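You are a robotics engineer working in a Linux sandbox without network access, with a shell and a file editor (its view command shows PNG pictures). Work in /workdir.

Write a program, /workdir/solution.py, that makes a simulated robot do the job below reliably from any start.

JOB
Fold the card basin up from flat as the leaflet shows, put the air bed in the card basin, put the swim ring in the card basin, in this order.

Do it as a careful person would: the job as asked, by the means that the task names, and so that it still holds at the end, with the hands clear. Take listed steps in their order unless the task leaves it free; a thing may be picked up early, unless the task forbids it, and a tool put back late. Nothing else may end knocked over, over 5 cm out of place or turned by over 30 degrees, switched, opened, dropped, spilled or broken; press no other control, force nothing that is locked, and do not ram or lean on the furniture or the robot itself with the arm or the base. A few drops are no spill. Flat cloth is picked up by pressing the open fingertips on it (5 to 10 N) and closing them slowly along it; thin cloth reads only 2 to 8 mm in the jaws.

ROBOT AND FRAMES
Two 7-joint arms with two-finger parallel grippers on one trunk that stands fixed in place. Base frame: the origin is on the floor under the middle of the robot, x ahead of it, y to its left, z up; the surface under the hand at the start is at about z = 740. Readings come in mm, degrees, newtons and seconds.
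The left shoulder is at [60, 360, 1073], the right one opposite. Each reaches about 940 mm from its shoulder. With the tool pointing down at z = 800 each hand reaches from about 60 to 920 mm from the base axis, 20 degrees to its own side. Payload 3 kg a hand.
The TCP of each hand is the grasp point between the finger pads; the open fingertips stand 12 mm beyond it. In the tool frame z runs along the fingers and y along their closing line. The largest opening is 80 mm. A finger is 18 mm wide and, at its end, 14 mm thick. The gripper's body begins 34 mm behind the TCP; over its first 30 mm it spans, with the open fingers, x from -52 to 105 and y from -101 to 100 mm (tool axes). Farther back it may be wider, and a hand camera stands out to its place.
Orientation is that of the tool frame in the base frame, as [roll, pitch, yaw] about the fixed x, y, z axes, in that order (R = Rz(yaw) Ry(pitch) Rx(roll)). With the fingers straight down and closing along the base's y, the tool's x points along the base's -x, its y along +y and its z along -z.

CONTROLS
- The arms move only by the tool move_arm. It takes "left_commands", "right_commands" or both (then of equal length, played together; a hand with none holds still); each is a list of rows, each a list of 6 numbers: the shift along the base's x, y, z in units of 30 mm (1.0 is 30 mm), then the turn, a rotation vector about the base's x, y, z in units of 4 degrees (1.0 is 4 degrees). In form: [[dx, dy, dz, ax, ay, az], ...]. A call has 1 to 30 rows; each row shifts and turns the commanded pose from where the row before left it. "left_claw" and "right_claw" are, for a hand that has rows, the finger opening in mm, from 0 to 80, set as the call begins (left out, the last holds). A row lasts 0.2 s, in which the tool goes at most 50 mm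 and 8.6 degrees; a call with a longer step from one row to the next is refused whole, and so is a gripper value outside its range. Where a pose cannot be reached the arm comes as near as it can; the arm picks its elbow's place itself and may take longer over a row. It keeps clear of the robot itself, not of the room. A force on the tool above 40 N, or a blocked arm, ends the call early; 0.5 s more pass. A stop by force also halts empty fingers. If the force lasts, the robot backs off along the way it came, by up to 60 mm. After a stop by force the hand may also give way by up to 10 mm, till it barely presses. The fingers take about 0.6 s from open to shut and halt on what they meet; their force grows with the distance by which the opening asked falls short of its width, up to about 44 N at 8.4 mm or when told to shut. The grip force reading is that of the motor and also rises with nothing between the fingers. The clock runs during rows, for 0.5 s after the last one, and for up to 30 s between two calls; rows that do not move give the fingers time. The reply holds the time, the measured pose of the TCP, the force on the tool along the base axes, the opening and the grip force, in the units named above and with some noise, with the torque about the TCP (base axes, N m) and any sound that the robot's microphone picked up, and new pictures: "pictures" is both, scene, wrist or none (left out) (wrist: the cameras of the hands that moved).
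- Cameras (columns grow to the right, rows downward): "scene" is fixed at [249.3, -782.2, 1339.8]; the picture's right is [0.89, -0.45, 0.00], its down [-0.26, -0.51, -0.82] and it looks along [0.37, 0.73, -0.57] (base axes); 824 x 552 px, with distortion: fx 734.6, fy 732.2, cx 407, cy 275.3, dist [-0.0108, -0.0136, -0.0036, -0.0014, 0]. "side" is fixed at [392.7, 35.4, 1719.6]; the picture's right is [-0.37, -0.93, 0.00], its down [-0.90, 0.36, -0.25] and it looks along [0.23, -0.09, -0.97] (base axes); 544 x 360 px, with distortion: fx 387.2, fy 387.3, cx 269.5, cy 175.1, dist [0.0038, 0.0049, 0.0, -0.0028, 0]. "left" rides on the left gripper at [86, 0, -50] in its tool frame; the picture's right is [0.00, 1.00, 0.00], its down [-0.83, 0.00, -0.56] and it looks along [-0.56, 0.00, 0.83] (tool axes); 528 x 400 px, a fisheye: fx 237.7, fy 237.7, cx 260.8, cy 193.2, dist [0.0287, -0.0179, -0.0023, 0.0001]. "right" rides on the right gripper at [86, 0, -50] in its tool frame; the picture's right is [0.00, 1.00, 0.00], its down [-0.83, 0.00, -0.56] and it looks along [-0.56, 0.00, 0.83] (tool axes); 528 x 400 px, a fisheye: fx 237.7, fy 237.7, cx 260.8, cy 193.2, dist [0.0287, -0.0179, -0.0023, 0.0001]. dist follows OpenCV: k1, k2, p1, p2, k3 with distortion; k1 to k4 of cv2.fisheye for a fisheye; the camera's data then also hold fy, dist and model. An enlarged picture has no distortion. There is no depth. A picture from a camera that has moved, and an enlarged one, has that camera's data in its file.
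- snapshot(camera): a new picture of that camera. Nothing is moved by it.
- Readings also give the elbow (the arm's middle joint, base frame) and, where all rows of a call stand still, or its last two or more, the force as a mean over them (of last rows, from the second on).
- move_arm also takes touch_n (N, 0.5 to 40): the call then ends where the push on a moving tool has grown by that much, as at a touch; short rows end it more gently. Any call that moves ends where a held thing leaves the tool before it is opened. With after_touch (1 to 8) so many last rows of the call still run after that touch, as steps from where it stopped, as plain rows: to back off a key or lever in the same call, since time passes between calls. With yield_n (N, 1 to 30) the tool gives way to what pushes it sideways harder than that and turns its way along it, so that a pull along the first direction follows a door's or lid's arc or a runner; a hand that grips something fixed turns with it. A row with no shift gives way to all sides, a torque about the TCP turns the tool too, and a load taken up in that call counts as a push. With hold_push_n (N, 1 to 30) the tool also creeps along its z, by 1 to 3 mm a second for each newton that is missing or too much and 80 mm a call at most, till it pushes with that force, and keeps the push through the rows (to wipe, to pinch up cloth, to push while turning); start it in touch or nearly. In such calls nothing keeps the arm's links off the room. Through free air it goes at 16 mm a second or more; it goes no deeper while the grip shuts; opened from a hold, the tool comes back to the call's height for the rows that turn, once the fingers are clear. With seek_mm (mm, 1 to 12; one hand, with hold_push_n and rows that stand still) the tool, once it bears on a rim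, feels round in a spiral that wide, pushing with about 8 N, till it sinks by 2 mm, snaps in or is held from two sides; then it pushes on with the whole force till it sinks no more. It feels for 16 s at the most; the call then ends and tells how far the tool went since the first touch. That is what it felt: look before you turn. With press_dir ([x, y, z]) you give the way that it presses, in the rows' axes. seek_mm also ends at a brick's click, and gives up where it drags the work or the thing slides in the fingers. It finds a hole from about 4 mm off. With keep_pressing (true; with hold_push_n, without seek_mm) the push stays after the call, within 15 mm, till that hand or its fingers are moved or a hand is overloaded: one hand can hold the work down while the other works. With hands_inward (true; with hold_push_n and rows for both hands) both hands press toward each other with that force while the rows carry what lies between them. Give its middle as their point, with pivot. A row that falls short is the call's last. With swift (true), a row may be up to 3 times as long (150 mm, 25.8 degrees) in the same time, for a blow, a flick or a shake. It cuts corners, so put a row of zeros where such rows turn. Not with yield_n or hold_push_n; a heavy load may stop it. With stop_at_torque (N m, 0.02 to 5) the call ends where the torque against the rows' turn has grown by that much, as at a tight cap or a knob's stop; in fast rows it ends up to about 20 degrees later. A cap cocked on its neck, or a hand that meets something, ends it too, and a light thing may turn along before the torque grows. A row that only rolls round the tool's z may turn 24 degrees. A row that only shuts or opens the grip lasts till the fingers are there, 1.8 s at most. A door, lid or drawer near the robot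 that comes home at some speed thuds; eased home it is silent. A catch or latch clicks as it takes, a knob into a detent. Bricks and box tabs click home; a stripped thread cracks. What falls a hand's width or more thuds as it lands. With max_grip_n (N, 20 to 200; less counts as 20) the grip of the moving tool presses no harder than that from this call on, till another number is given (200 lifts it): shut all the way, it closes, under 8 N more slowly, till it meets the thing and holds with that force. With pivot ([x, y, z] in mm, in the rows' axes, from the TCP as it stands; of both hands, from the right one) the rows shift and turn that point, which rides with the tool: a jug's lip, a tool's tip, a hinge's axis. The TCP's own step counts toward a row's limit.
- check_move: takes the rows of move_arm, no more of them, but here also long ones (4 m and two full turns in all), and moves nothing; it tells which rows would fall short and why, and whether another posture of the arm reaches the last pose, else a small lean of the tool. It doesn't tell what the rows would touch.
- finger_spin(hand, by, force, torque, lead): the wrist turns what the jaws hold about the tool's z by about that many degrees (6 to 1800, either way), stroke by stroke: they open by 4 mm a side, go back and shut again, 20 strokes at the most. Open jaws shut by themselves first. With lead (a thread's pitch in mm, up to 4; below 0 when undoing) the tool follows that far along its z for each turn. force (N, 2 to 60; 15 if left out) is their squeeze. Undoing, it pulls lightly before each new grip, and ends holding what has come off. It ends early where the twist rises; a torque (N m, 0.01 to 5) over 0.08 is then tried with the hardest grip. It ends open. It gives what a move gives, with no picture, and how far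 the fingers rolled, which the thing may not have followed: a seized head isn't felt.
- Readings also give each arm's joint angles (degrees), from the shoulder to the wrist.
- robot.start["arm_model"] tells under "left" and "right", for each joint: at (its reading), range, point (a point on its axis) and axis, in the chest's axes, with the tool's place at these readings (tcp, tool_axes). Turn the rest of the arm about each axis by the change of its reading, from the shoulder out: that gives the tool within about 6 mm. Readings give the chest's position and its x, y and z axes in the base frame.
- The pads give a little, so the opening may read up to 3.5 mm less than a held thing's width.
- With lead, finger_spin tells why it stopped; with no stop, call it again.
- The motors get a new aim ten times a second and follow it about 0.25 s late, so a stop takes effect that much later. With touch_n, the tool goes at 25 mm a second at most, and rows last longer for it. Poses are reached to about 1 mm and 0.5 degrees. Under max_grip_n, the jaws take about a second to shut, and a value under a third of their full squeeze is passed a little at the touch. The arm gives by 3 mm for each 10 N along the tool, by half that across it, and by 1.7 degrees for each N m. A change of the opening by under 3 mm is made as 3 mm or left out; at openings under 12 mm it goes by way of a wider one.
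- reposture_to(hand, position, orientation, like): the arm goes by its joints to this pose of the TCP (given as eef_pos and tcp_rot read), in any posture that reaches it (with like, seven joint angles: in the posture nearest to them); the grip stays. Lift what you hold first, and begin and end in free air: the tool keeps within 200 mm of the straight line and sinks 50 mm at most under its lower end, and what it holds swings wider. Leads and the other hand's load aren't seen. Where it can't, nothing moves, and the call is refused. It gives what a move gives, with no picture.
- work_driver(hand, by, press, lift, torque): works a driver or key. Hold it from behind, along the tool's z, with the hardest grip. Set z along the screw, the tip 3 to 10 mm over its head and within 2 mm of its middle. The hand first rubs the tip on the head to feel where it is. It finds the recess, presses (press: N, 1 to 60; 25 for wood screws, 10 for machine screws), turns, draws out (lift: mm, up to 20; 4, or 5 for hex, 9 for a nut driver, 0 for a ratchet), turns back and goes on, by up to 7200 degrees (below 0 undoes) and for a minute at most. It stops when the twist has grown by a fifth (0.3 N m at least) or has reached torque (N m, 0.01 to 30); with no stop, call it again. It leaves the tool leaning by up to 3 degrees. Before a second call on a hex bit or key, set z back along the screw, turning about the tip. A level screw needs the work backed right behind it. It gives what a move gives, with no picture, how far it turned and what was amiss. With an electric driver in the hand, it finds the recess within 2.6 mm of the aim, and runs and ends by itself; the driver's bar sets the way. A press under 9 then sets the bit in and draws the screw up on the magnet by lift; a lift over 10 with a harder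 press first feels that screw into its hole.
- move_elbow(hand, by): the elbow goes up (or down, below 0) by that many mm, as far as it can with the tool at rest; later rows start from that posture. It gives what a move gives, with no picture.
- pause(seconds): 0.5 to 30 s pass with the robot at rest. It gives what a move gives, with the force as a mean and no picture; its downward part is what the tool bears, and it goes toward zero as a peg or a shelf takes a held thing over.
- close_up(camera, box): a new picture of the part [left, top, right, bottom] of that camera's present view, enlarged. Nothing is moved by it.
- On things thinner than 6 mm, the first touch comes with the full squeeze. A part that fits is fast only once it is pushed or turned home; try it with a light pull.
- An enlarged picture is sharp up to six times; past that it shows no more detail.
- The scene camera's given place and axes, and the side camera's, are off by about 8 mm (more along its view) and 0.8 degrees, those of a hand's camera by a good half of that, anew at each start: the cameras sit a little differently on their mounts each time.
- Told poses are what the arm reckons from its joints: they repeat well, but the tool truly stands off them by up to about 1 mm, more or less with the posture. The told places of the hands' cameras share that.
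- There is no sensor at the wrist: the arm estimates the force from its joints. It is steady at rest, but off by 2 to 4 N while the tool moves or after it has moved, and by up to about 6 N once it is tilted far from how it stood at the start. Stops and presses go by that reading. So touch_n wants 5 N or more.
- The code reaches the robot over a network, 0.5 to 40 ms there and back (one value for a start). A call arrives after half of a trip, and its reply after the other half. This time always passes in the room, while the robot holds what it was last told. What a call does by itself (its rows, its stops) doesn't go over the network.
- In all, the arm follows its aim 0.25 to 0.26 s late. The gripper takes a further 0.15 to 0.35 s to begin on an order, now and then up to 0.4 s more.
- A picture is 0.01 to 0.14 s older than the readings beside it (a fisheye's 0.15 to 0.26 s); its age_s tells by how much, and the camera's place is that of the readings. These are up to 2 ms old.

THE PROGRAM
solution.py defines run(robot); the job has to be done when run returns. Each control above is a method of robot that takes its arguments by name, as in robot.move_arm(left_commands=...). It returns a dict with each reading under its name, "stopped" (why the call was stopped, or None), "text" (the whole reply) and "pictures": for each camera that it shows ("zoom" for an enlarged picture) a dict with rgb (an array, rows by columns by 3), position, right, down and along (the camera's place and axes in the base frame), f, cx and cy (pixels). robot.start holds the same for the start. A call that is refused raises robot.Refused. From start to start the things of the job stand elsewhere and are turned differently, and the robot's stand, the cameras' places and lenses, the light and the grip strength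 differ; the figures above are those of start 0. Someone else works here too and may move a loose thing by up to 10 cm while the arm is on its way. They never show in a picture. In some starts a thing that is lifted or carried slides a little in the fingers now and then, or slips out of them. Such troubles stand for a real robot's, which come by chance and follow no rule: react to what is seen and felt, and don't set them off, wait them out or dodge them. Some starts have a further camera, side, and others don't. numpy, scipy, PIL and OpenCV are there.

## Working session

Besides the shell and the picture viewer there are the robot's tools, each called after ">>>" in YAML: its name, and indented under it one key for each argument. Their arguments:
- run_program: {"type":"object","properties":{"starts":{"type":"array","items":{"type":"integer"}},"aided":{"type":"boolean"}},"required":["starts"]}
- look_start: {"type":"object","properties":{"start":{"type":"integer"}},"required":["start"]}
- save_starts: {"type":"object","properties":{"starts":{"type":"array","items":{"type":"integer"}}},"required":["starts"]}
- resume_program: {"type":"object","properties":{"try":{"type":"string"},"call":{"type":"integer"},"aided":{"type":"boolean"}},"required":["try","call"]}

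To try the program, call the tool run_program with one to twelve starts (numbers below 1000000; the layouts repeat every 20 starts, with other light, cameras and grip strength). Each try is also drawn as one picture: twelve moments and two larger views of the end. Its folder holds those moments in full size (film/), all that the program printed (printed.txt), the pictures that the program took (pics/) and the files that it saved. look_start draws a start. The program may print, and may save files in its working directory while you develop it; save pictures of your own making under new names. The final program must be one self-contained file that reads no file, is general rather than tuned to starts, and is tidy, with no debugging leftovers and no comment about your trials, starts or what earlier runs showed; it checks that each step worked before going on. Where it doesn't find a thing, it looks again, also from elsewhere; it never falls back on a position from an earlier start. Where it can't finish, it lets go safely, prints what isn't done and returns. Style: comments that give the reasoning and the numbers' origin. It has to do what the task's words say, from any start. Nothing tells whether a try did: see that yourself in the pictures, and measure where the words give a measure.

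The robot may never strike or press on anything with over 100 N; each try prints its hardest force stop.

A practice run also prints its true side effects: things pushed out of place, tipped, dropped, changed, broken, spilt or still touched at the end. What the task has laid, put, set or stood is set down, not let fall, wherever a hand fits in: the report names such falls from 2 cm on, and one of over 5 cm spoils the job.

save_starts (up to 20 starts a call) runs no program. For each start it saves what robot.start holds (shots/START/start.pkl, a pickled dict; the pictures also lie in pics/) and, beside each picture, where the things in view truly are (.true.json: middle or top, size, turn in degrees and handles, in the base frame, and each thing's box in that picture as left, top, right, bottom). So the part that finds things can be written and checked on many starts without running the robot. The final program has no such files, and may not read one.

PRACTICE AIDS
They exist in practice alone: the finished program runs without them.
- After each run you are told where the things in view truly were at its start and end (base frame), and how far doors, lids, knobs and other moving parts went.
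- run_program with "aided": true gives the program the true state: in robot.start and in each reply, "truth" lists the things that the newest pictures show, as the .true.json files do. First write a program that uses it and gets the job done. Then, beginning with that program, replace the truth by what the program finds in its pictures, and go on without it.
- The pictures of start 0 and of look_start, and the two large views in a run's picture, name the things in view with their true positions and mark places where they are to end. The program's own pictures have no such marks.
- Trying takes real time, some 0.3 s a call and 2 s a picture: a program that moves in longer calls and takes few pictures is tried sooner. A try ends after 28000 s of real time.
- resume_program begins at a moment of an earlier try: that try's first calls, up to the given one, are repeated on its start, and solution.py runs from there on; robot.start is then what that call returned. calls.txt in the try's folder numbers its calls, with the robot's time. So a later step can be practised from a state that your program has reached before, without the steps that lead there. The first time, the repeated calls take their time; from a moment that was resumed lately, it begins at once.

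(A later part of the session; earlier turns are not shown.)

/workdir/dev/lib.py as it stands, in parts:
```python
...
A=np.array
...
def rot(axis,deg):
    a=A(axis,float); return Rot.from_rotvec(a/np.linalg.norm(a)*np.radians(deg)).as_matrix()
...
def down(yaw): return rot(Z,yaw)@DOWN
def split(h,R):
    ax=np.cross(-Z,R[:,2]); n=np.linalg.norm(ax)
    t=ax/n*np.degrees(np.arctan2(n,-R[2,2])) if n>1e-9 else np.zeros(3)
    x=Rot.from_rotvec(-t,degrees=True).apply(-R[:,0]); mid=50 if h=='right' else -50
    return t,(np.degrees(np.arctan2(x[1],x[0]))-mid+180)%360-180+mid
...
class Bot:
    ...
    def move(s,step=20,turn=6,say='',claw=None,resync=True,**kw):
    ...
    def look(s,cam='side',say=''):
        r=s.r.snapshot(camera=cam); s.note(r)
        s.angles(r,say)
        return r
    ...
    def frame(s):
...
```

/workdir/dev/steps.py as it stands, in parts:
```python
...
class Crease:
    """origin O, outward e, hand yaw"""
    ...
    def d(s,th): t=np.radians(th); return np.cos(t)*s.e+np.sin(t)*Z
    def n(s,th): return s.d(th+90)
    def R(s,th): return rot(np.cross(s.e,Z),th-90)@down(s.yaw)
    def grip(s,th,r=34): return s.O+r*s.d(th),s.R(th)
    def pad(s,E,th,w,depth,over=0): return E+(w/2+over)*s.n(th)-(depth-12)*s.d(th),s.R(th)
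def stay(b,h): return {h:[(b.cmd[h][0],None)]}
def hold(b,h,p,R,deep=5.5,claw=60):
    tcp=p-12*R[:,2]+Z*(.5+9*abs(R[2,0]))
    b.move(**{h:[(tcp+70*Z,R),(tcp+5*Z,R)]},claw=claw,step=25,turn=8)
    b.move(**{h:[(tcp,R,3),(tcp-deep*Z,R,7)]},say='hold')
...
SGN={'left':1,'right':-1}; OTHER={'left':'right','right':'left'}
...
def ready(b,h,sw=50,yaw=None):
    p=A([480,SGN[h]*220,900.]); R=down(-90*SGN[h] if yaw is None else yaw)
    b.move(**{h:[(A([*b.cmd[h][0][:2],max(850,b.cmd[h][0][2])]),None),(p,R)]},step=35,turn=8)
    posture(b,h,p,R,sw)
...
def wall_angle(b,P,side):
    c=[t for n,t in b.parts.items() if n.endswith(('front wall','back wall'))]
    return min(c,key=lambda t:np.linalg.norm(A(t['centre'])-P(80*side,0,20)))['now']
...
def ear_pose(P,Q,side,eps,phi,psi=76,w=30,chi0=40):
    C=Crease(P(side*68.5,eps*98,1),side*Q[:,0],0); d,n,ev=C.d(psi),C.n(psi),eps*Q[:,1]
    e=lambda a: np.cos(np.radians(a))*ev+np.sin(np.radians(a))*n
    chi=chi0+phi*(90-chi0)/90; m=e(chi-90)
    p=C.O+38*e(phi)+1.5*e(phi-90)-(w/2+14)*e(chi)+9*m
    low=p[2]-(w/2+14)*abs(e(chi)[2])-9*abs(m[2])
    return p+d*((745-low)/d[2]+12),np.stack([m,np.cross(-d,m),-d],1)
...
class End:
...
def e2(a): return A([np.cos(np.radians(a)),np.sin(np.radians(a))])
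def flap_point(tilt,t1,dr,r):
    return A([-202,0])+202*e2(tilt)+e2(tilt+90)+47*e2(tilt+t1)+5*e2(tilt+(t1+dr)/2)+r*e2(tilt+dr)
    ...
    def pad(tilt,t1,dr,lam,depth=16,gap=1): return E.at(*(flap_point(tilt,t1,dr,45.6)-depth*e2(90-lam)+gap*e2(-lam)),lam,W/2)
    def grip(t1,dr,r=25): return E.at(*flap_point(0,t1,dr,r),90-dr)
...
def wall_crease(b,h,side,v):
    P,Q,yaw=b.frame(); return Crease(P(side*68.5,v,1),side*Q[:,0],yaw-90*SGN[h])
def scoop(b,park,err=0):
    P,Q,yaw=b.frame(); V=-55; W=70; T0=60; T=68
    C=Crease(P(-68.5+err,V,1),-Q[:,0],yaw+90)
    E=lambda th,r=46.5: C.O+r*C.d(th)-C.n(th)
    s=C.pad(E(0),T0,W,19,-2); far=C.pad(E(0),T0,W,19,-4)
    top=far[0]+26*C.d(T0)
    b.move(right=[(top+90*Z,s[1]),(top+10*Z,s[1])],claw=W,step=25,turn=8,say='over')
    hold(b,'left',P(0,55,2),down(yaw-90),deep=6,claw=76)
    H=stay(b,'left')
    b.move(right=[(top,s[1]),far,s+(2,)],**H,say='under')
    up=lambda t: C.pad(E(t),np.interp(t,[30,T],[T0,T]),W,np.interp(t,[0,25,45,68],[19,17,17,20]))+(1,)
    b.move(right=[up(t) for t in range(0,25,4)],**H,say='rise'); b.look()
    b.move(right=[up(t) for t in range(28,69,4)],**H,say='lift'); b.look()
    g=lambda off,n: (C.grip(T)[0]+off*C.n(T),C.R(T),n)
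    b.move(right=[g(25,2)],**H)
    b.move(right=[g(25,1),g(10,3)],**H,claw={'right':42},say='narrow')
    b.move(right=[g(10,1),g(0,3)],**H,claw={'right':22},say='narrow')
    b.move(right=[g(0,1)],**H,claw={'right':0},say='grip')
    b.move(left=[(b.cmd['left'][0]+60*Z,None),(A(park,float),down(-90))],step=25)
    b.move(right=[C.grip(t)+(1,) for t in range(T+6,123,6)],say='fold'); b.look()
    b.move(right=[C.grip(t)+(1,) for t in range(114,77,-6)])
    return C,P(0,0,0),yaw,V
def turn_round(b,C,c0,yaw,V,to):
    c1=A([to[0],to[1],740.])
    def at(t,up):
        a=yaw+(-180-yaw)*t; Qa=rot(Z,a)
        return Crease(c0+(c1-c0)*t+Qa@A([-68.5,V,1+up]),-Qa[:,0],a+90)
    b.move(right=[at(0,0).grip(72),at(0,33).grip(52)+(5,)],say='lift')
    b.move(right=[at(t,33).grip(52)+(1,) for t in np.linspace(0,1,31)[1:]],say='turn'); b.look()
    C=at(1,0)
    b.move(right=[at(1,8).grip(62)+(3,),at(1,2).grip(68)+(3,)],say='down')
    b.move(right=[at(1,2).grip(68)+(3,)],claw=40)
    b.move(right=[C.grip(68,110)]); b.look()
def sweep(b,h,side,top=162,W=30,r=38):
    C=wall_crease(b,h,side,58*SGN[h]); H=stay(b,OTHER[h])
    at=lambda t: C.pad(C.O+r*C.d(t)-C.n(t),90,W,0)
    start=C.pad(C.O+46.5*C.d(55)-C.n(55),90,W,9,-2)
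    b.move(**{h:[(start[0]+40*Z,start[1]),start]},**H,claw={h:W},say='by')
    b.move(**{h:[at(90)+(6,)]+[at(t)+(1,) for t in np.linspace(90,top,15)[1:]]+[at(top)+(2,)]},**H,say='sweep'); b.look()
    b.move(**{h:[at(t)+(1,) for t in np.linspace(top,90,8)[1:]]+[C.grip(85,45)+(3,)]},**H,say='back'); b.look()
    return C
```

View /workdir/tmp/v.png

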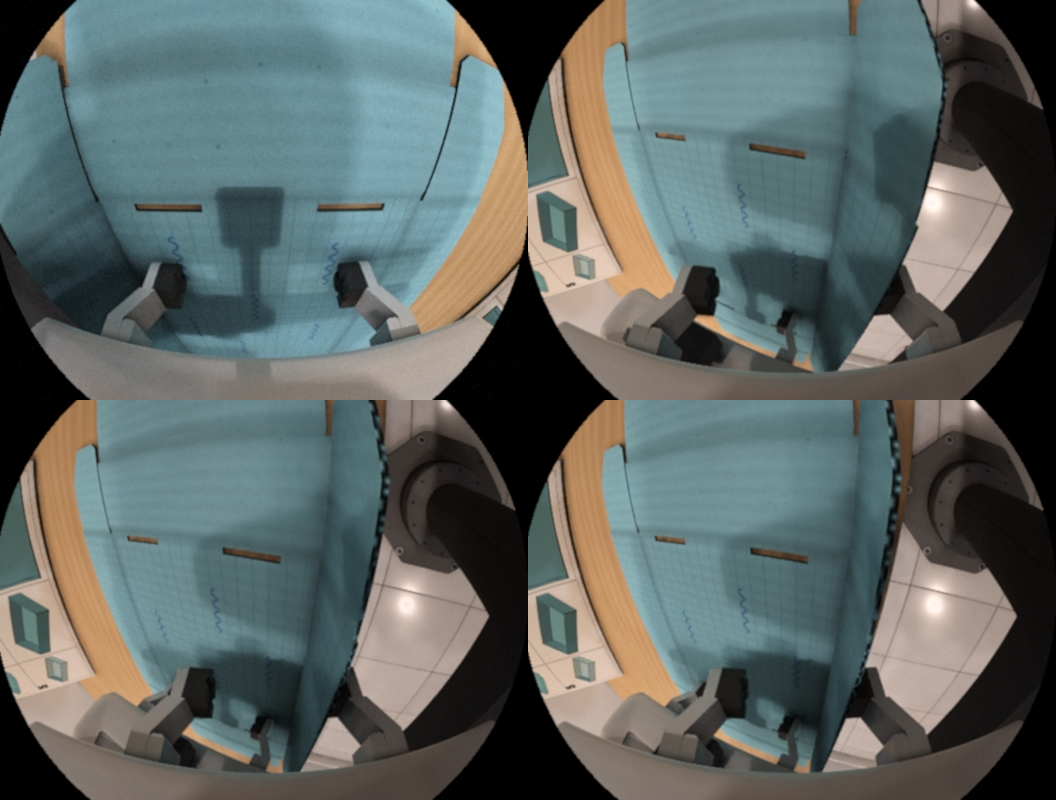

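```bash
cd /workdir; python3 - <<'E'
s=open('dev/steps.py').read()
i=s.rindex("def scoop(b,park")
j=s.index("def turn_round(")
new='''RG=39.5
def scoop(b,park,err=0):
    P,Q,yaw=b.frame(); V=-55; W=58; T0=60; T=68
    C=Crease(P(-68.5+err,V,1),-Q[:,0],yaw+90)
    E=lambda th,r=46.5: C.O+r*C.d(th)-C.n(th)
    first=C.pad(E(0),T0,W,22); s=(first[0]-5*Z,first[1]); far=(s[0]-1.5*C.n(T0),s[1])
    top=far[0]+34*C.d(T0)
    b.move(right=[(top+90*Z,s[1]),(top+10*Z,s[1])],claw=W,step=25,turn=8,say='over')
    hold(b,'left',P(0,55,2),down(yaw-90),deep=5,claw=76)
    H=stay(b,'left')
    b.move(right=[(top,s[1]),far+(4,),s+(1,)],**H,say='under')
    up=lambda t: C.pad(E(t),np.interp(t,[40,T],[T0,T]),W,np.interp(t,[0,15,30,60],[22,20.3,19.5,18.5]))+(1,)
    b.move(right=[first+(2,)]+[up(t) for t in range(4,25,4)],**H,say='rise'); b.look()
    b.move(right=[up(t) for t in range(28,69,4)],**H,say='lift'); b.look()
    for w in (39,20,0):
        b.move(right=[(C.grip(T,RG)[0]+max(0,w/2-1)*C.n(T),C.R(T),2)],**H,claw={'right':w},say=f'narrow {w}')
    b.look()
    b.move(left=[(b.cmd['left'][0]+60*Z,None),(A(park,float),down(-90))],step=25)
    b.move(right=[C.grip(t,RG)+(1,) for t in range(T+6,123,6)],say='fold'); b.look()
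    b.move(right=[C.grip(t,RG)+(1,) for t in range(114,77,-6)])
    return C,P(0,0,0),yaw,V
'''
s=s[:i]+new+s[j:]
i=s.rindex("def turn_round("); j=s.index("def sweep(")
t=s[i:j]
import re
t=re.sub(r'grip\((\d+)\)',r'grip(\1,RG)',t)
s=s[:i]+t+s[j:]
open('dev/steps.py','w').write(s)
E
cat > solution.py <<'E'
import sys; sys.path.insert(0,'/workdir/dev')
from steps import *
def run(robot):
    b=Bot(robot)
    try: go(b)
    except Abort: b.look('scene','ABORT')
def go(b):
    b.look('side')
    g=A([275+24+68.5,50])
    turn_round(b,*scoop(b,(450,520,1000)),g)
    ready(b,'right',35); b.look()
    C,c0,yaw,V=scoop(b,(480,220,900))
    C.O=C.O+A([410,20,740.])-c0+Z
    b.move(right=[C.grip(78,RG),C.grip(78,RG)+(2,)],step=8,say='slide'); b.look()
    ready(b,'left',50)
    C=sweep(b,'left',1)
    b.move(left=[C.grip(85)]); b.move(left=[C.grip(85)+(1,)],claw=0,say='grip far')
    b.move(right=[b.cmd['right']+(2,)],claw=30); b.move(right=[(b.cmd['right'][0]+60*Z,None)])
    b.look()
    C=sweep(b,'right',-1)
    b.move(left=[b.cmd['left']+(2,)],claw=30); b.move(left=[(b.cmd['left'][0]+60*Z,None)])
    ready(b,'right'); ready(b,'left'); b.look(); b.look('scene')
E
```

```text
(no output)
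```

>>> resume_program:
  try: "runs/043_start11"
  call: 18
  aided: true

```text
start 11: the program ran to its end; ended at 44 s after 6 calls; force stops 0; side effects: card pool is still touched; picture: runs/049_start11/film.png
truly, at the start (base frame, mm): card basin middle [484.0, 42.0, 741.0], turned -94.0 degrees; air bed middle [462.0, -224.0, 749.0], turned -39.0 degrees; card basin top [488.0, 42.0, 742.0], turned -94.0 degrees; swim ring middle [461.0, 389.0, 749.0], turned -113.0 degrees; card basin right back ear middle [566.0, -92.0, 741.0], turned to 0.0 degrees (shut 90.0, open 0.0); card basin leaflet middle [730.0, 42.0, 873.0], turned -107.0 degrees; card basin right inner wall middle [473.0, -133.0, 741.0], turned to 0.0 degrees (shut 90.0, open 0.0); card basin right wall top middle [474.0, -108.0, 741.0], turned to 0.0 degrees (shut 90.0, open 0.0); card basin right outer wall middle [476.0, -82.0, 741.0], turned to 0.0 degrees (shut 90.0, open 0.0); card basin left inner wall middle [496.0, 218.0, 741.0], turned to 0.0 degrees (shut 90.0, open 0.0); card basin left wall top middle [494.0, 192.0, 741.0], turned to 0.0 degrees (shut 90.0, open 0.0); card basin back wall middle [576.0, 36.0, 741.0], turned to -0.0 degrees (shut 90.0, open 0.0); card basin left outer wall middle [493.0, 167.0, 741.0], turned to 0.0 degrees (shut 90.0, open 0.0); card basin left back ear middle [583.0, 165.0, 741.0], turned to 0.0 degrees (shut 90.0, open 0.0); card basin left front ear middle [403.0, 177.0, 741.0], turned to 0.0 degrees (shut 90.0, open 0.0); card basin right front ear middle [385.0, -80.0, 741.0], turned to 0.0 degrees (shut 90.0, open 0.0)
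truly, at the end (base frame, mm): card basin middle [366.0, 50.0, 741.0], turned -90.0 degrees; air bed middle [462.0, -224.0, 749.0], turned -39.0 degrees; card basin top [370.0, 50.0, 742.0], turned -90.0 degrees; swim ring middle [461.0, 389.0, 749.0], turned -113.0 degrees; card basin front wall middle [273.0, 50.0, 741.0], turned to 0.0 degrees (shut 90.0, open 0.0); card basin left outer wall middle [366.0, 174.0, 741.0], turned to 0.0 degrees (shut 90.0, open 0.0); card basin right front ear middle [274.0, -79.0, 741.0], turned to 0.0 degrees (shut 90.0, open 0.0); card basin left wall top middle [366.0, 200.0, 741.0], turned to 0.1 degrees (shut 90.0, open 0.0); card basin back wall middle [458.0, 49.0, 741.0], turned to 0.0 degrees (shut 90.0, open 0.0); card basin left back ear middle [457.0, 178.0, 741.0], turned to 0.0 degrees (shut 90.0, open 0.0); card basin left front ear middle [276.0, 179.0, 741.0], turned to 0.0 degrees (shut 90.0, open 0.0); card basin left inner wall middle [366.0, 225.0, 741.0], turned to 0.0 degrees (shut 90.0, open 0.0); card basin right outer wall middle [365.0, -75.0, 741.0], turned to 0.0 degrees (shut 90.0, open 0.0); card basin right wall top middle [365.0, -101.0, 741.0], turned to 0.1 degrees (shut 90.0, open 0.0); card basin right inner wall middle [365.0, -126.0, 741.0], turned to 0.0 degrees (shut 90.0, open 0.0); card basin right back ear middle [456.0, -79.0, 741.0], turned to 0.0 degrees (shut 90.0, open 0.0)
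truly, parts that move: card basin right back ear turns from 90 (shut) to 0 (open) degrees: 0 at the start, 0 to 0 on the way, 0 at the end; card basin right inner wall turns from 90 (shut) to 0 (open) degrees: 0 at the start, 0 to 0 on the way, 0 at the end; card basin right wall top turns from 90 (shut) to 0 (open) degrees: 0 at the start, 0 to 0.1 on the way, 0.1 at the end; card basin right outer wall turns from 90 (shut) to 0 (open) degrees: 0 at the start, 0 to 0 on the way, 0 at the end; card basin left inner wall turns from 90 (shut) to 0 (open) degrees: 0 at the start, 0 to 0 on the way, 0 at the end; card basin left wall top turns from 90 (shut) to 0 (open) degrees: 0 at the start, 0 to 0.1 on the way, 0.1 at the end; card basin back wall turns from 90 (shut) to 0 (open) degrees: -0 at the start, -0 to -0 on the way, 0 at the end; card basin left outer wall turns from 90 (shut) to 0 (open) degrees: 0 at the start, 0 to 0 on the way, 0 at the end
```

```bash
cd /workdir; ./pl
```

```text
  [366, 50, 741] yaw -90
[37.5] over r: p(262,-4,779) F(1,0,1) w58 s-26(150,-70,3) 
[42.8] hold l: p(366,106,754) e(0,1,5) F(-1,2,17) w76 s30(146,-77,29) 
[44] under l: p(366,106,754) e(0,1,5) F(-1,2,17) w76 s30(146,-77,29) r: p(268,-5,758) e(-13,1,18) F(-1,1,1) w58 s-33(147,-72,-3) right hand out of reach, approached as far as the arm can: row 3 (row 3: the arm would meet
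  ABORT [366, 50, 741] yaw -90
```

```bash
cd /workdir; python3 - <<'E'
s=open('dev/steps.py').read()
s=s.replace("V=-55; W=58; T0=60; T=68","V=-55; W=80; T0=60; T=68").replace("for w in (39,20,0):","for w in (60,40,20,0):")
open('dev/steps.py','w').write(s)
E
```

```text
(no output)
```

>>> resume_program:
  try: "runs/043_start11"
  call: 18
  aided: true

```text
start 11: the program ran to its end; ended at 156 s after 72 calls; force stops 0; side effects: none; picture: runs/050_start11/film.png
truly, at the start (base frame, mm): card basin middle [484.0, 42.0, 741.0], turned -94.0 degrees; air bed middle [462.0, -224.0, 749.0], turned -39.0 degrees; card basin top [488.0, 42.0, 742.0], turned -94.0 degrees; swim ring middle [461.0, 389.0, 749.0], turned -113.0 degrees; card basin right back ear middle [566.0, -92.0, 741.0], turned to 0.0 degrees (shut 90.0, open 0.0); card basin leaflet middle [730.0, 42.0, 873.0], turned -107.0 degrees; card basin right inner wall middle [473.0, -133.0, 741.0], turned to 0.0 degrees (shut 90.0, open 0.0); card basin right wall top middle [474.0, -108.0, 741.0], turned to 0.0 degrees (shut 90.0, open 0.0); card basin right outer wall middle [476.0, -82.0, 741.0], turned to 0.0 degrees (shut 90.0, open 0.0); card basin left inner wall middle [496.0, 218.0, 741.0], turned to 0.0 degrees (shut 90.0, open 0.0); card basin left wall top middle [494.0, 192.0, 741.0], turned to 0.0 degrees (shut 90.0, open 0.0); card basin back wall middle [576.0, 36.0, 741.0], turned to -0.0 degrees (shut 90.0, open 0.0); card basin left outer wall middle [493.0, 167.0, 741.0], turned to 0.0 degrees (shut 90.0, open 0.0); card basin left back ear middle [583.0, 165.0, 741.0], turned to 0.0 degrees (shut 90.0, open 0.0); card basin left front ear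 middle [403.0, 177.0, 741.0], turned to 0.0 degrees (shut 90.0, open 0.0); card basin right front ear middle [385.0, -80.0, 741.0], turned to 0.0 degrees (shut 90.0, open 0.0)
truly, at the end (base frame, mm): card basin middle [410.0, 19.0, 741.0], turned 90.0 degrees; air bed middle [462.0, -224.0, 749.0], turned -39.0 degrees; card basin top [406.0, 19.0, 742.0], turned 90.0 degrees; swim ring middle [461.0, 389.0, 749.0], turned -113.0 degrees; card basin right front ear middle [486.0, 148.0, 762.0], turned to -4.8 degrees (shut 90.0, open 0.0); card basin right inner wall middle [411.0, 195.0, 741.0], turned to -0.0 degrees (shut 90.0, open 0.0); card basin left front ear middle [485.0, -110.0, 762.0], turned to -4.8 degrees (shut 90.0, open 0.0); card basin right wall top middle [411.0, 170.0, 741.0], turned to 0.1 degrees (shut 90.0, open 0.0); card basin left inner wall middle [409.0, -156.0, 741.0], turned to -0.0 degrees (shut 90.0, open 0.0); card basin right outer wall middle [411.0, 144.0, 741.0], turned to 0.0 degrees (shut 90.0, open 0.0); card basin left wall top middle [409.0, -131.0, 741.0], turned to 0.1 degrees (shut 90.0, open 0.0); card basin left outer wall middle [409.0, -105.0, 741.0], turned to 0.0 degrees (shut 90.0, open 0.0); card basin right back ear middle [335.0, 148.0, 762.0], turned to -6.2 degrees (shut 90.0, open 0.0); card basin left back ear middle [333.0, -109.0, 762.0], turned to -6.2 degrees (shut 90.0, open 0.0); card basin front wall middle [483.0, 19.0, 764.0], turned to 78.0 degrees (shut 90.0, open 0.0); card basin back wall middle [337.0, 20.0, 764.0], turned to 78.7 degrees (shut 90.0, open 0.0)
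truly, parts that move: card basin right back ear turns from 90 (shut) to 0 (open) degrees: 0 at the start, -18.2 to 0.3 on the way, -6.2 at the end; card basin right inner wall turns from 90 (shut) to 0 (open) degrees: 0 at the start, 0 to 0 on the way, -0 at the end; card basin right wall top turns from 90 (shut) to 0 (open) degrees: 0 at the start, 0 to 0.1 on the way, 0.1 at the end; card basin right outer wall turns from 90 (shut) to 0 (open) degrees: 0 at the start, 0 to 0.3 on the way, 0 at the end; card basin left inner wall turns from 90 (shut) to 0 (open) degrees: 0 at the start, 0 to 0 on the way, -0 at the end; card basin left wall top turns from 90 (shut) to 0 (open) degrees: 0 at the start, 0 to 0.1 on the way, 0.1 at the end; card basin back wall turns from 90 (shut) to 0 (open) degrees: -0 at the start, -0 to 151.5 on the way, 78.7 at the end; card basin left outer wall turns from 90 (shut) to 0 (open) degrees: 0 at the start, 0 to 0.2 on the way, 0 at the end
```

```bash
cd /workdir; ./pl
```

```text
  [366, 50, 741] yaw -90
[37.5] over r: p(272,-4,785) F(0,0,1) w80 s-26(150,-70,3) 
[42.8] hold l: p(366,105,754) e(0,1,5) F(-1,3,16) w76 s30(146,-77,29) 
[44.5] under l: p(366,105,754) e(0,1,5) F(-1,3,16) w76 s30(146,-77,29) r: p(290,-4,746) F(0,0,-1) w80 s-40(144,-70,-9) 
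[46.7] rise l: p(366,105,754) e(0,1,5) F(-1,3,16) w76 s30(146,-77,29) r: p(292,-4,771) F(0,0,-4) w80 s-31(146,-73,-2) 
  [366, 49, 741] yaw -90 fw=21
[49.5] lift l: p(366,105,754) e(0,0,5) F(-1,2,16) w76 s30(146,-77,29) r: p(318,-4,792) F(-2,1,-2) w80 s-16(148,-59,4) 
  [366, 49, 741] yaw -90 fw=67
[50.5] narrow 60 l: p(366,105,754) e(0,0,5) F(-1,1,16) w76 s30(146,-77,29) r: p(309,-4,788) F(-1,0,0) w60 s-17(148,-60,3) 
[51.4] narrow 40 l: p(366,105,754) e(1,0,5) F(0,1,16) w76 s30(146,-77,29) r: p(299,-4,784) F(-2,-2,0) w41 s-18(148,-61,2) 
[52.9] narrow 20 l: p(366,105,754) e(1,0,5) F(0,1,16) w76 s30(146,-77,29) r: p(290,-4,780) F(-2,1,0) w20 s-18(149,-61,2) 
[53.8] narrow 0 l: p(366,105,754) e(0,1,5) F(0,3,17) w76 s30(146,-77,29) r: p(283,-4,777) F(3,0,-1) w2 s-19(149,-61,1) 
  [367, 49, 741] yaw -90 fw=67
[61.4] fold r: p(318,-4,775) F(0,-1,5) w2 s-13(129,45,58) 
  [365, 49, 741] yaw -90 fw=122
[65.1] lift r: p(272,-4,805) F(-1,2,-2) w2 s-44(153,57,2) 
[72.7] turn r: p(460,107,805) e(-1,2,0) F(-1,0,0) w2 s-48(80,66,100) 
  [367, 54, 763] yaw 90 tilt 8 fw=44
[74.4] down r: p(451,106,779) F(1,0,1) w2 s-52(94,69,82) 
  [367, 53, 741] yaw 90 fw=61
  like right (-73,35,88,144,-51,47,-36) 0.0
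  [367, 53, 741] yaw 90 fw=61
[89.5] over r: p(273,-1,784) F(-1,1,0) w80 s-26(149,-66,3) 
[96.9] hold l: p(367,109,754) e(-1,1,5) F(-1,2,17) w76 s25(146,-73,25) 
[98.7] under l: p(367,109,754) e(-1,1,5) F(-1,2,17) w76 s25(146,-73,25) r: p(291,-2,746) F(-1,1,0) w80 s-38(145,-66,-8) 
[100.8] rise l: p(367,109,754) e(0,1,5) F(-1,1,17) w76 s25(146,-73,25) r: p(294,-2,771) F(-1,0,-3) w80 s-31(147,-68,-2) 
  [367, 53, 741] yaw 90 bw=21 fw=61
[103.6] lift l: p(367,108,754) e(0,1,5) F(1,0,17) w76 s25(146,-73,25) r: p(319,-2,792) F(-4,0,-3) w80 s-16(148,-58,4) 
  [367, 53, 741] yaw 90 bw=67 fw=61
[104.6] narrow 60 l: p(367,108,754) e(0,0,5) F(1,-1,16) w76 s25(146,-73,25) r: p(310,-2,789) F(-2,1,-1) w60 s-17(148,-58,3) 
[106] narrow 40 l: p(367,108,754) e(0,0,5) F(1,-1,16) w76 s25(146,-73,25) r: p(301,-2,784) F(-3,0,0) w41 s-18(148,-59,2) 
[107.5] narrow 20 l: p(367,108,754) e(0,0,5) F(1,-1,16) w76 s25(146,-73,25) r: p(292,-2,780) F(-1,0,-2) w20 s-18(149,-59,2) 
[109] narrow 0 l: p(367,108,754) e(0,0,5) F(1,-1,16) w76 s25(146,-73,25) r: p(284,-2,778) F(1,0,-1) w2 s-19(149,-59,1) 
  [368, 53, 741] yaw 90 bw=67 fw=61
[114.3] fold r: p(319,-1,775) F(-2,-2,5) w2 s-14(128,46,58) 
  [366, 53, 741] yaw 90 bw=122 fw=60
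[118.7] slide r: p(333,-35,781) F(-2,1,5) w2 s-18(148,58,7) 
  [410, 19, 741] yaw 90 bw=78 fw=60
  like left (-73,50,89,143,-63,59,-28) 0.0
[123.8] by l: p(493,76,781) F(-1,0,0) w30 s49(126,-73,50) r: p(332,-35,781) F(-3,-1,6) w2 s-18(149,58,7) 
[128.7] sweep l: p(430,76,771) e(2,-1,6) F(2,2,14) w30 s47(135,-79,47) r: p(332,-35,780) F(-4,-2,3) w2 s-18(149,58,7) 
  [408, 20, 741] yaw 90 bw=78 fw=151 lfe=-16 rfe=-16
[131.4] back l: p(482,76,785) F(0,0,1) w30 s50(126,-68,53) r: p(333,-34,780) F(-2,-1,3) w2 s-18(148,57,7) 
  [410, 19, 741] yaw 90 bw=78 fw=78 lfe=-5 rfe=-5
[133.4] grip far l: p(482,76,775) F(0,-2,0) w2 s51(125,-70,53) 
  [410, 19, 741] yaw 90 bw=61 fw=85 lfe=-5 rfe=-5
[137.9] by l: p(482,76,775) F(0,0,0) w2 s51(125,-70,53) r: p(326,-38,780) F(-1,0,-1) w30 s-19(146,57,22) 
[142.8] sweep l: p(482,76,775) F(2,0,1) w2 s51(125,-70,53) r: p(389,-38,770) e(-2,0,5) F(-8,-3,18) w31 s-23(138,58,28) 
  [411, 19, 741] yaw 90 bw=152 fw=86 lbe=-18 lfe=-5 rbe=-18 rfe=-5
[145.4] back l: p(482,76,775) F(0,1,0) w2 s51(125,-70,53) r: p(337,-38,785) F(0,0,-1) w30 s-20(147,58,18) 
  [410, 19, 741] yaw 90 bw=79 fw=85 lbe=-6 lfe=-5 rbe=-6 rfe=-5
  like right (-73,50,89,143,-63,58,-28) 0.0
  like left (-73,50,89,143,-63,59,-28) 0.0
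  [410, 19, 741] yaw 90 bw=79 fw=78 lbe=-6 lfe=-5 rbe=-6 rfe=-5
```

```bash
cd /workdir; cat >> dev/steps.py <<'E'

def take_wall(b,h,side,psi,v=62):
    P,Q,yaw=b.frame(); now=wall_angle(b,P,side)
    C=wall_crease(b,h,side,v*SGN[h]); p,R=C.grip(now,75)
    z=max(b.cmd[h][0][2],p[2])
    b.move(**{h:[(A([*b.cmd[h][0][:2],z]),None),(p,R),C.grip(now)]},claw=30,step=25,turn=8)
    b.move(**{h:[C.grip(now)+(1,)]},claw=0)
    b.move(**{h:[C.grip(psi)+(3,)]},say='take wall')
    return C
def let_go(b,h):
    p,R=b.cmd[h]
    b.move(**{h:[(p,R,3),(p-45*R[:,2],R)]},claw=30)
def ear(b,h,side,w=30,last=45,psi=80):
    P,Q,yaw=b.frame(); eps=SGN[h]; o=OTHER[h]; H=stay(b,o)
    at=lambda phi: ear_pose(P,Q,side,eps,phi,psi=psi)
    p,R=at(0); p=p+side*Q[:,0]*12
    up=lambda p,R: (A([p[0],p[1],815]),down(split(h,R)[1]))
    b.move(**{h:[up(p,R),(p,R)]},**H,claw={h:w},step=20,turn=8,say='down')
    p,R=at(90); ev=eps*Q[:,1]
    way=[at(0)+(3,)]+[at(a)+(1,) for a in np.arange(7.5,91,7.5)]+[(p-last*ev,R,8)]
    b.move(**{h:way},**H,say='ear'); b.look()
    b.move(**{h:[(p+15*ev,R,8),up(p+15*ev,R)]},**H,say='back'); b.look()
E
sed -i "s/def sweep(b,h,side,top=162,W=30,r=38):/def sweep(b,h,side,top=150,W=30,r=38,dwell=5):/; s/\[at(top)+(2,)\]},\*\*H,say='sweep'); b.look()/[at(top)+(2,)]},**H,say='sweep'); b.look(); b.r.pause(seconds=dwell)/" dev/steps.py
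grep -n "" runs/050_start11/calls.txt | sed -n 64,78p
cat > solution.py <<'E'
import sys; sys.path.insert(0,'/workdir/dev')
from steps import *
def run(robot):
    b=Bot(robot)
    try: go(b)
    except Abort: b.look('scene','ABORT')
def go(b):
    b.look('side')
    C=sweep(b,'left',1,dwell=5)
    let_go(b,'right'); ready(b,'right')
    take_wall(b,'left',1,84)
    C=sweep(b,'right',-1,dwell=10)
    let_go(b,'left'); b.look()
    for h in('left','right'):
        o=OTHER[h]
        for side in(-1,1):
            take_wall(b,o,side,80); ear(b,h,side); let_go(b,o)
    ready(b,'right'); ready(b,'left'); b.look(); b.look('scene')
E
```

```text
64:64 118.7 s move_arm
65:65 118.7 s snapshot
66:66 119.6 s move_arm
67:67 121.0 s reposture_to
68:68 123.8 s move_arm
69:69 128.7 s move_arm
70:70 128.8 s snapshot
71:71 131.4 s move_arm
72:72 131.5 s snapshot
73:73 132.2 s move_arm
74:74 133.4 s move_arm
75:75 135.1 s move_arm
76:76 136.3 s move_arm
77:77 136.3 s snapshot
78:78 137.9 s move_arm
```

>>> resume_program:
  try: "runs/050_start11"
  call: 67
  aided: true

```text
start 11: the program ran to its end; ended at 252 s after 63 calls; force stops 0; side effects: none; picture: runs/051_start11/film.png
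truly, at the start (base frame, mm): card basin middle [484.0, 42.0, 741.0], turned -94.0 degrees; air bed middle [462.0, -224.0, 749.0], turned -39.0 degrees; card basin top [488.0, 42.0, 742.0], turned -94.0 degrees; swim ring middle [461.0, 389.0, 749.0], turned -113.0 degrees; card basin right back ear middle [566.0, -92.0, 741.0], turned to 0.0 degrees (shut 90.0, open 0.0); card basin leaflet middle [730.0, 42.0, 873.0], turned -107.0 degrees; card basin right inner wall middle [473.0, -133.0, 741.0], turned to 0.0 degrees (shut 90.0, open 0.0); card basin right wall top middle [474.0, -108.0, 741.0], turned to 0.0 degrees (shut 90.0, open 0.0); card basin right outer wall middle [476.0, -82.0, 741.0], turned to 0.0 degrees (shut 90.0, open 0.0); card basin left inner wall middle [496.0, 218.0, 741.0], turned to 0.0 degrees (shut 90.0, open 0.0); card basin left wall top middle [494.0, 192.0, 741.0], turned to 0.0 degrees (shut 90.0, open 0.0); card basin back wall middle [576.0, 36.0, 741.0], turned to -0.0 degrees (shut 90.0, open 0.0); card basin left outer wall middle [493.0, 167.0, 741.0], turned to 0.0 degrees (shut 90.0, open 0.0); card basin left back ear middle [583.0, 165.0, 741.0], turned to 0.0 degrees (shut 90.0, open 0.0); card basin left front ear middle [403.0, 177.0, 741.0], turned to 0.0 degrees (shut 90.0, open 0.0); card basin right front ear middle [385.0, -80.0, 741.0], turned to 0.0 degrees (shut 90.0, open 0.0)
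truly, at the end (base frame, mm): card basin middle [411.0, 18.0, 741.0], turned 90.0 degrees; air bed middle [462.0, -225.0, 749.0], turned -39.0 degrees; card basin top [407.0, 18.0, 742.0], turned 90.0 degrees; swim ring middle [461.0, 389.0, 749.0], turned -113.0 degrees; card basin right front ear middle [453.0, 123.0, 768.0], turned to 78.3 degrees (shut 90.0, open 0.0); card basin right inner wall middle [409.0, 194.0, 741.0], turned to -0.0 degrees (shut 90.0, open 0.0); card basin right wall top middle [410.0, 168.0, 741.0], turned to 0.1 degrees (shut 90.0, open 0.0); card basin left inner wall middle [412.0, -158.0, 741.0], turned to -0.0 degrees (shut 90.0, open 0.0); card basin left front ear middle [455.0, -87.0, 768.0], turned to 77.1 degrees (shut 90.0, open 0.0); card basin right outer wall middle [410.0, 142.0, 741.0], turned to 0.3 degrees (shut 90.0, open 0.0); card basin left wall top middle [412.0, -132.0, 741.0], turned to 0.1 degrees (shut 90.0, open 0.0); card basin right back ear middle [367.0, 122.0, 768.0], turned to 78.0 degrees (shut 90.0, open 0.0); card basin left outer wall middle [412.0, -107.0, 741.0], turned to 0.1 degrees (shut 90.0, open 0.0); card basin left back ear middle [368.0, -87.0, 768.0], turned to 78.7 degrees (shut 90.0, open 0.0); card basin front wall middle [483.0, 18.0, 764.0], turned to 80.0 degrees (shut 90.0, open 0.0); card basin back wall middle [338.0, 17.0, 764.0], turned to 79.6 degrees (shut 90.0, open 0.0)
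truly, parts that move: card basin right back ear turns from 90 (shut) to 0 (open) degrees: 0 at the start, -9.9 to 152.4 on the way, 78 at the end; card basin right inner wall turns from 90 (shut) to 0 (open) degrees: 0 at the start, 0 to 0 on the way, -0 at the end; card basin right wall top turns from 90 (shut) to 0 (open) degrees: 0 at the start, 0 to 0.1 on the way, 0.1 at the end; card basin right outer wall turns from 90 (shut) to 0 (open) degrees: 0 at the start, 0 to 0.3 on the way, 0.3 at the end; card basin left inner wall turns from 90 (shut) to 0 (open) degrees: 0 at the start, 0 to 0 on the way, -0 at the end; card basin left wall top turns from 90 (shut) to 0 (open) degrees: 0 at the start, 0 to 0.1 on the way, 0.1 at the end; card basin back wall turns from 90 (shut) to 0 (open) degrees: -0 at the start, -0 to 145.6 on the way, 79.6 at the end; card basin left outer wall turns from 90 (shut) to 0 (open) degrees: 0 at the start, 0 to 0.2 on the way, 0.1 at the end
```

```bash
cd /workdir; ./pl
```

```text
  [410, 19, 741] yaw 90 bw=78 fw=60
[124] by l: p(494,76,781) F(-1,1,1) w30 s49(126,-74,50) r: p(332,-35,780) F(-2,0,6) w2 s-18(149,57,7) 
[129] sweep l: p(433,76,774) e(2,-1,2) F(4,0,6) w30 s47(135,-78,47) r: p(332,-35,780) F(-4,-1,4) w2 s-18(149,57,7) 
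  [408, 20, 741] yaw 90 bw=78 fw=144 lfe=-6 rfe=-6
[137.1] back l: p(484,76,785) F(-1,-1,0) w30 s51(126,-68,53) r: p(333,-35,780) F(-3,1,5) w2 s-18(148,57,7) 
  [410, 19, 741] yaw 90 bw=78 fw=85
  like right (-73,50,89,143,-63,58,-28) 0.0
[148.8] take wall l: p(483,81,774) F(0,1,3) w2 s51(125,-68,53) 
[152.3] by l: p(483,81,775) F(-1,-2,1) w2 s51(125,-68,53) r: p(327,-39,781) F(0,-1,0) w30 s44(144,-79,44) 
[157.3] sweep l: p(483,81,774) F(1,0,0) w2 s51(125,-68,53) r: p(389,-39,775) e(-1,0,2) F(-2,-1,6) w30 s45(136,-77,46) 
  [412, 18, 741] yaw 91 bw=144 fw=84 lbe=-6 rbe=-6
[170.4] back l: p(483,80,775) F(0,0,0) w2 s51(125,-68,53) r: p(338,-40,786) F(-1,1,0) w30 s42(144,-83,43) 
  [411, 19, 741] yaw 90 bw=87 fw=84
  [411, 18, 741] yaw 90 bw=87 fw=84
[176.6] take wall r: p(336,-44,775) F(-1,0,0) w2 s39(145,-92,42) 
[179.7] down l: p(300,138,760) F(0,0,1) w30 s32(158,-105,35) r: p(336,-44,775) F(-1,0,0) w2 s39(145,-92,42) 
[184.8] ear l: p(348,83,761) F(0,0,0) w30 s32(147,-95,34) r: p(336,-44,775) F(-1,-1,0) w2 s39(145,-92,42) 
  [410, 19, 741] yaw 90 bw=80 fw=84 rbe=152
[187.6] back l: p(348,142,814) F(-1,0,-1) w30 s25(157,-64,28) r: p(336,-44,775) F(-1,0,0) w2 s39(145,-92,42) 
  [410, 19, 741] yaw 90 bw=80 fw=84 rbe=78
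[194.6] take wall r: p(484,-45,775) F(0,0,0) w2 s50(120,-61,55) 
[197.6] down l: p(520,137,760) F(0,1,0) w30 s47(122,-60,53) r: p(484,-44,775) F(0,-1,-1) w2 s50(120,-61,55) 
[202.7] ear l: p(472,80,761) F(0,0,0) w30 s39(126,-54,45) r: p(484,-44,775) F(1,-1,-1) w2 s50(119,-61,55) 
  [409, 18, 741] yaw 90 bw=80 fw=80 rbe=78 rfe=153
[205.5] back l: p(472,141,814) F(0,-1,0) w30 s31(139,-59,36) r: p(484,-44,775) F(0,-1,0) w2 s50(119,-61,55) 
  [409, 18, 741] yaw 90 bw=80 fw=80 rbe=78 rfe=78
[212.9] take wall l: p(335,80,774) F(0,0,0) w2 s25(149,-90,29) 
[216.2] down l: p(335,80,774) F(0,-1,1) w2 s25(149,-90,29) r: p(297,-102,762) F(-1,1,1) w30 s27(154,-99,31) 
[221.3] ear l: p(335,80,774) F(-1,-1,-1) w2 s25(149,-90,29) r: p(345,-46,762) F(-1,0,0) w30 s30(143,-89,33) 
  [409, 19, 741] yaw 90 bw=80 fw=80 lbe=153 rbe=78 rfe=78
[224.9] back l: p(335,80,774) F(0,-1,0) w2 s25(149,-90,29) r: p(346,-105,816) F(-2,0,0) w30 s25(154,-60,28) 
  [410, 18, 741] yaw 90 bw=80 fw=80 lbe=79 rbe=78 rfe=78
[231.9] take wall l: p(485,80,774) F(0,1,0) w2 s39(124,-52,46) 
[235.6] down l: p(484,80,773) F(0,0,1) w2 s39(124,-52,46) r: p(522,-102,762) F(0,1,-1) w30 s46(119,-58,52) 
[240.7] ear l: p(485,80,773) F(0,0,0) w2 s39(124,-52,46) r: p(473,-46,763) F(-1,-1,0) w30 s39(122,-51,46) 
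  [411, 18, 741] yaw 90 bw=80 fw=80 lbe=79 lfe=151 rbe=78 rfe=78
[243.5] back l: p(484,80,773) F(0,0,1) w2 s39(124,-52,46) r: p(473,-106,815) e(-2,-1,0) F(0,0,0) w30 s30(136,-56,37) 
  [411, 18, 741] yaw 90 bw=80 fw=80 lbe=79 lfe=77 rbe=78 rfe=78
  like right (-73,50,89,143,-63,58,-28) 0.0
  like left (-73,50,89,143,-63,59,-28) 0.0
  [411, 18, 741] yaw 90 bw=80 fw=80 lbe=79 lfe=77 rbe=78 rfe=78
```

```bash
cd /workdir; tail -4 runs/051_start11/calls.txt; cat >> dev/steps.py <<'E'

def end_wall(b,h,fine=True,err=0,errz=0,W=50,TILT=10,UP=88):
    P,Q,yaw=b.frame(); eps=SGN[h]; o=OTHER[h]; E=End(lambda u,v,z:P(u,v+eps*err,z+errz),Q,yaw,eps)
    C=take_wall(b,o,-1,80,65); psi=80; piv=P(0,-eps*101,0)
    def tl(a,psi): p0,R0=C.grip(psi); S=rot(Q[:,0],eps*a); return piv+S@(p0-piv),S@R0
    def pad(tilt,t1,dr,lam,depth=16,gap=1): return E.at(*(flap_point(tilt,t1,dr,45.6)-depth*e2(90-lam)+gap*e2(-lam)),lam,W/2)
    def go(say,**kw):
        if o not in kw: kw.update(stay(b,o))
        b.move(**kw,say=say)
        if fine: b.look()
    b.move(**{o:[tl(a,psi)+(1,) for a in np.linspace(0,TILT,7)[1:]]},say='tilt'); b.look()
    go('under',**{h:[pad(TILT,0,0,35,-40,5),pad(TILT,0,0,35,16,5),pad(TILT,0,0,35)+(2,)]},claw={h:W},step=20,turn=8)
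    T=[(7,7,13,35),(4,15,30,33),(0,30,48,28)]
    go('lower',**{o:[tl(t[0],psi)+(3,) for t in T]+[tl(0,UP)+(4,)],h:[pad(*t)+(3,) for t in T]+[pad(0,45,62,25)+(4,)]})
    go('up',**{h:[E.at(25,60,20,W/2)+(4,),E.at(8,66,15,W/2)+(4,)]})
    go('stop',**{h:[E.at(-5,68,15,W/2)+(4,)]})
    go('over',**{h:[E.at(-20,65,15,W/2)+(4,)]})
    go('over',**{h:[E.at(-32,56,12,W/2)+(4,)]})
    go('over',**{h:[E.at(-38,46,5,W/2)+(4,)]})
    go('over',**{h:[E.at(-38,36,0,W/2)+(4,)]})
    go('over',**{h:[E.at(-36,26,0,W/2)+(4,)]})
    go('back',**{h:[E.at(-36,50,0,W/2)+(4,),E.at(-20,70,10,W/2)+(4,),E.at(10,90,15,W/2)+(4,),E.at(50,100,15,W/2)+(4,)]})
E
cat > solution.py <<'E'
import sys; sys.path.insert(0,'/workdir/dev')
from steps import *
def run(robot):
    b=Bot(robot)
    try: go(b)
    except Abort: b.look('scene','ABORT')
def go(b):
    b.look('side')
    take_wall(b,'left',1,89); let_go(b,'left'); b.look()
    ready(b,'left',70,0)
    end_wall(b,'left')
E
```

```text
127 250.6 s move_arm
128 251.8 s reposture_to
129 251.8 s snapshot
130 251.9 s snapshot
```

>>> resume_program:
  try: "runs/051_start11"
  call: 128
  aided: true

```text
start 11: the program ran to its end; ended at 291 s after 33 calls; force stops 0; side effects: card pool back is still touched; picture: runs/052_start11/film.png
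truly, at the start (base frame, mm): card basin middle [484.0, 42.0, 741.0], turned -94.0 degrees; air bed middle [462.0, -224.0, 749.0], turned -39.0 degrees; card basin top [488.0, 42.0, 742.0], turned -94.0 degrees; swim ring middle [461.0, 389.0, 749.0], turned -113.0 degrees; card basin right back ear middle [566.0, -92.0, 741.0], turned to 0.0 degrees (shut 90.0, open 0.0); card basin leaflet middle [730.0, 42.0, 873.0], turned -107.0 degrees; card basin right inner wall middle [473.0, -133.0, 741.0], turned to 0.0 degrees (shut 90.0, open 0.0); card basin right wall top middle [474.0, -108.0, 741.0], turned to 0.0 degrees (shut 90.0, open 0.0); card basin right outer wall middle [476.0, -82.0, 741.0], turned to 0.0 degrees (shut 90.0, open 0.0); card basin left inner wall middle [496.0, 218.0, 741.0], turned to 0.0 degrees (shut 90.0, open 0.0); card basin left wall top middle [494.0, 192.0, 741.0], turned to 0.0 degrees (shut 90.0, open 0.0); card basin back wall middle [576.0, 36.0, 741.0], turned to -0.0 degrees (shut 90.0, open 0.0); card basin left outer wall middle [493.0, 167.0, 741.0], turned to 0.0 degrees (shut 90.0, open 0.0); card basin left back ear middle [583.0, 165.0, 741.0], turned to 0.0 degrees (shut 90.0, open 0.0); card basin left front ear middle [403.0, 177.0, 741.0], turned to 0.0 degrees (shut 90.0, open 0.0); card basin right front ear middle [385.0, -80.0, 741.0], turned to 0.0 degrees (shut 90.0, open 0.0)
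truly, at the end (base frame, mm): card basin middle [410.0, 17.0, 742.0], turned 90.0 degrees; air bed middle [462.0, -228.0, 749.0], turned -41.0 degrees; card basin top [406.0, 17.0, 743.0], turned 90.0 degrees; swim ring middle [461.0, 389.0, 749.0], turned -113.0 degrees; card basin left back ear middle [371.0, -87.0, 765.0], turned to 78.3 degrees (shut 90.0, open 0.0); card basin right inner wall middle [409.0, 131.0, 797.0], turned to 30.1 degrees (shut 90.0, open 0.0); card basin back wall middle [341.0, 17.0, 765.0], turned to 88.3 degrees (shut 90.0, open 0.0); card basin right wall top middle [409.0, 148.0, 779.0], turned to 56.3 degrees (shut 90.0, open 0.0); card basin left outer wall middle [410.0, -107.0, 743.0], turned to 0.7 degrees (shut 90.0, open 0.0); card basin right outer wall middle [409.0, 133.0, 759.0], turned to 50.0 degrees (shut 90.0, open 0.0); card basin right front ear middle [450.0, 119.0, 765.0], turned to 84.1 degrees (shut 90.0, open 0.0); card basin right back ear middle [370.0, 117.0, 764.0], turned to 86.4 degrees (shut 90.0, open 0.0); card basin left wall top middle [410.0, -133.0, 743.0], turned to 0.9 degrees (shut 90.0, open 0.0); card basin left front ear middle [451.0, -88.0, 767.0], turned to 76.7 degrees (shut 90.0, open 0.0); card basin left inner wall middle [411.0, -158.0, 745.0], turned to 0.5 degrees (shut 90.0, open 0.0); card basin front wall middle [480.0, 18.0, 765.0], turned to 85.4 degrees (shut 90.0, open 0.0)
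truly, parts that move: card basin right back ear turns from 90 (shut) to 0 (open) degrees: 0 at the start, -9.9 to 152.4 on the way, 86.4 at the end; card basin right inner wall turns from 90 (shut) to 0 (open) degrees: 0 at the start, 0 to 58.8 on the way, 30.1 at the end; card basin right wall top turns from 90 (shut) to 0 (open) degrees: 0 at the start, 0 to 102.5 on the way, 56.3 at the end; card basin right outer wall turns from 90 (shut) to 0 (open) degrees: 0 at the start, 0 to 90.7 on the way, 50 at the end; card basin left inner wall turns from 90 (shut) to 0 (open) degrees: 0 at the start, 0 to 0.5 on the way, 0.5 at the end; card basin left wall top turns from 90 (shut) to 0 (open) degrees: 0 at the start, 0 to 0.9 on the way, 0.9 at the end; card basin back wall turns from 90 (shut) to 0 (open) degrees: -0 at the start, -0 to 145.6 on the way, 88.3 at the end; card basin left outer wall turns from 90 (shut) to 0 (open) degrees: 0 at the start, 0 to 9.1 on the way, 0.7 at the end
```

```bash
cd /workdir; NOS=1 ./pl; tail -22 $(ls -d runs/*/ | tail -1)calls.txt | tr '\n' ';'
```

```text
  [411, 18, 741] yaw 90 bw=80 fw=80 lbe=79 lfe=77 rbe=78 rfe=78
[256.7] take wall l: p(479,80,774) F(1,0,-1) w2 
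  [410, 18, 741] yaw 90 bw=80 fw=86 lbe=79 lfe=77 rbe=78 rfe=78
  like left (-73,69,92,141,-76,75,67) 0.0
[269.4] take wall r: p(336,-48,775) F(-1,0,0) w2 
[271.3] tilt r: p(336,-55,781) F(0,0,0) w2 
  [410, 16, 759] yaw 91 tilt 10 bw=80 fw=86 lbe=78 lfe=77 low=9 rbe=78 rfe=78
[273.9] under l: p(409,190,803) F(1,2,-1) w50 r: p(336,-55,781) F(0,1,0) w2 
  [410, 16, 759] yaw 91 tilt 10 bw=80 fw=86 lbe=78 lfe=77 low=9 rbe=78 rfe=78
[277.1] lower l: p(409,153,824) F(0,1,-2) w50 r: p(340,-48,775) F(-1,-1,1) w2 
  [409, 17, 741] yaw 90 bw=88 fw=83 lbe=78 lfe=77 rbe=86 rfe=80 riw=9 row=44 rwt=10
[279.3] up l: p(410,107,824) F(-1,1,0) w50 r: p(340,-48,775) F(0,0,0) w2 
  [409, 18, 741] yaw 90 bw=88 fw=80 lbe=78 lfe=77 rbe=89 rfe=88 riw=4 row=81 rwt=4
[280.7] stop l: p(409,93,825) F(0,2,-1) w50 r: p(340,-48,775) F(-1,-2,0) w2 
  [409, 17, 741] yaw 90 bw=88 fw=80 lbe=78 lfe=77 rbe=90 rfe=90 riw=6 row=91 rwt=8
[282] over l: p(410,79,823) e(0,2,0) F(0,3,1) w50 r: p(340,-49,775) F(-1,-3,0) w2 
  [410, 16, 741] yaw 90 bw=88 fw=80 lbe=78 lfe=77 rbe=92 rfe=92 riw=11 row=91 rwt=36
[283.4] over l: p(410,68,815) e(1,3,2) F(2,9,4) w50 r: p(341,-50,775) e(0,-2,0) F(-2,-8,1) w2 
  [411, 15, 741] yaw 90 bw=88 fw=81 lbe=78 lfe=77 rbe=90 rfe=96 riw=11 row=91 rwt=65
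[284.8] over l: p(412,62,805) e(3,5,5) F(2,21,13) w50 r: p(340,-52,775) e(0,-5,0) F(-3,-19,-1) w2 
  [411, 11, 741] yaw 89 bw=89 fw=85 lbe=78 lfe=77 rbe=90 rfe=93 riw=9 row=91 rwt=94
[286.2] over l: p(413,61,796) e(3,5,8) F(3,25,20) w50 r: p(340,-53,775) e(-1,-5,0) F(-4,-23,-1) w2 
  [411, 10, 741] yaw 88 bw=89 fw=86 lbe=78 lfe=77 rbe=90 rfe=90 riw=35 row=90 rwt=102
[287.6] over l: p(413,62,785) e(3,4,7) F(4,18,14) w49 r: p(340,-52,774) e(-1,-5,0) F(-4,-20,-2) w2 
  [411, 10, 741] yaw 88 bw=89 fw=86 lbe=78 lfe=77 rbe=90 rfe=90 riw=59 row=90 rwt=102
[291.3] back l: p(409,148,858) F(0,-1,0) w50 r: p(341,-48,776) F(-1,-2,2) w2 
  [410, 17, 742] yaw 90 bw=88 fw=85 lbe=78 lfe=77 rbe=86 rfe=84 riw=30 row=50 rwt=56
140 271.3 s move_arm;141 271.4 s snapshot;142 273.9 s move_arm;143 273.9 s snapshot;144 277.1 s move_arm;145 277.1 s snapshot;146 279.3 s move_arm;147 279.3 s snapshot;148 280.7 s move_arm;149 280.7 s snapshot;150 282.0 s move_arm;151 282.1 s snapshot;152 283.4 s move_arm;153 283.4 s snapshot;154 284.8 s move_arm;155 284.8 s snapshot;156 286.2 s move_arm;157 286.2 s snapshot;158 287.6 s move_arm;159 287.6 s snapshot;160 291.3 s move_arm;161 291.4 s snapshot;
```

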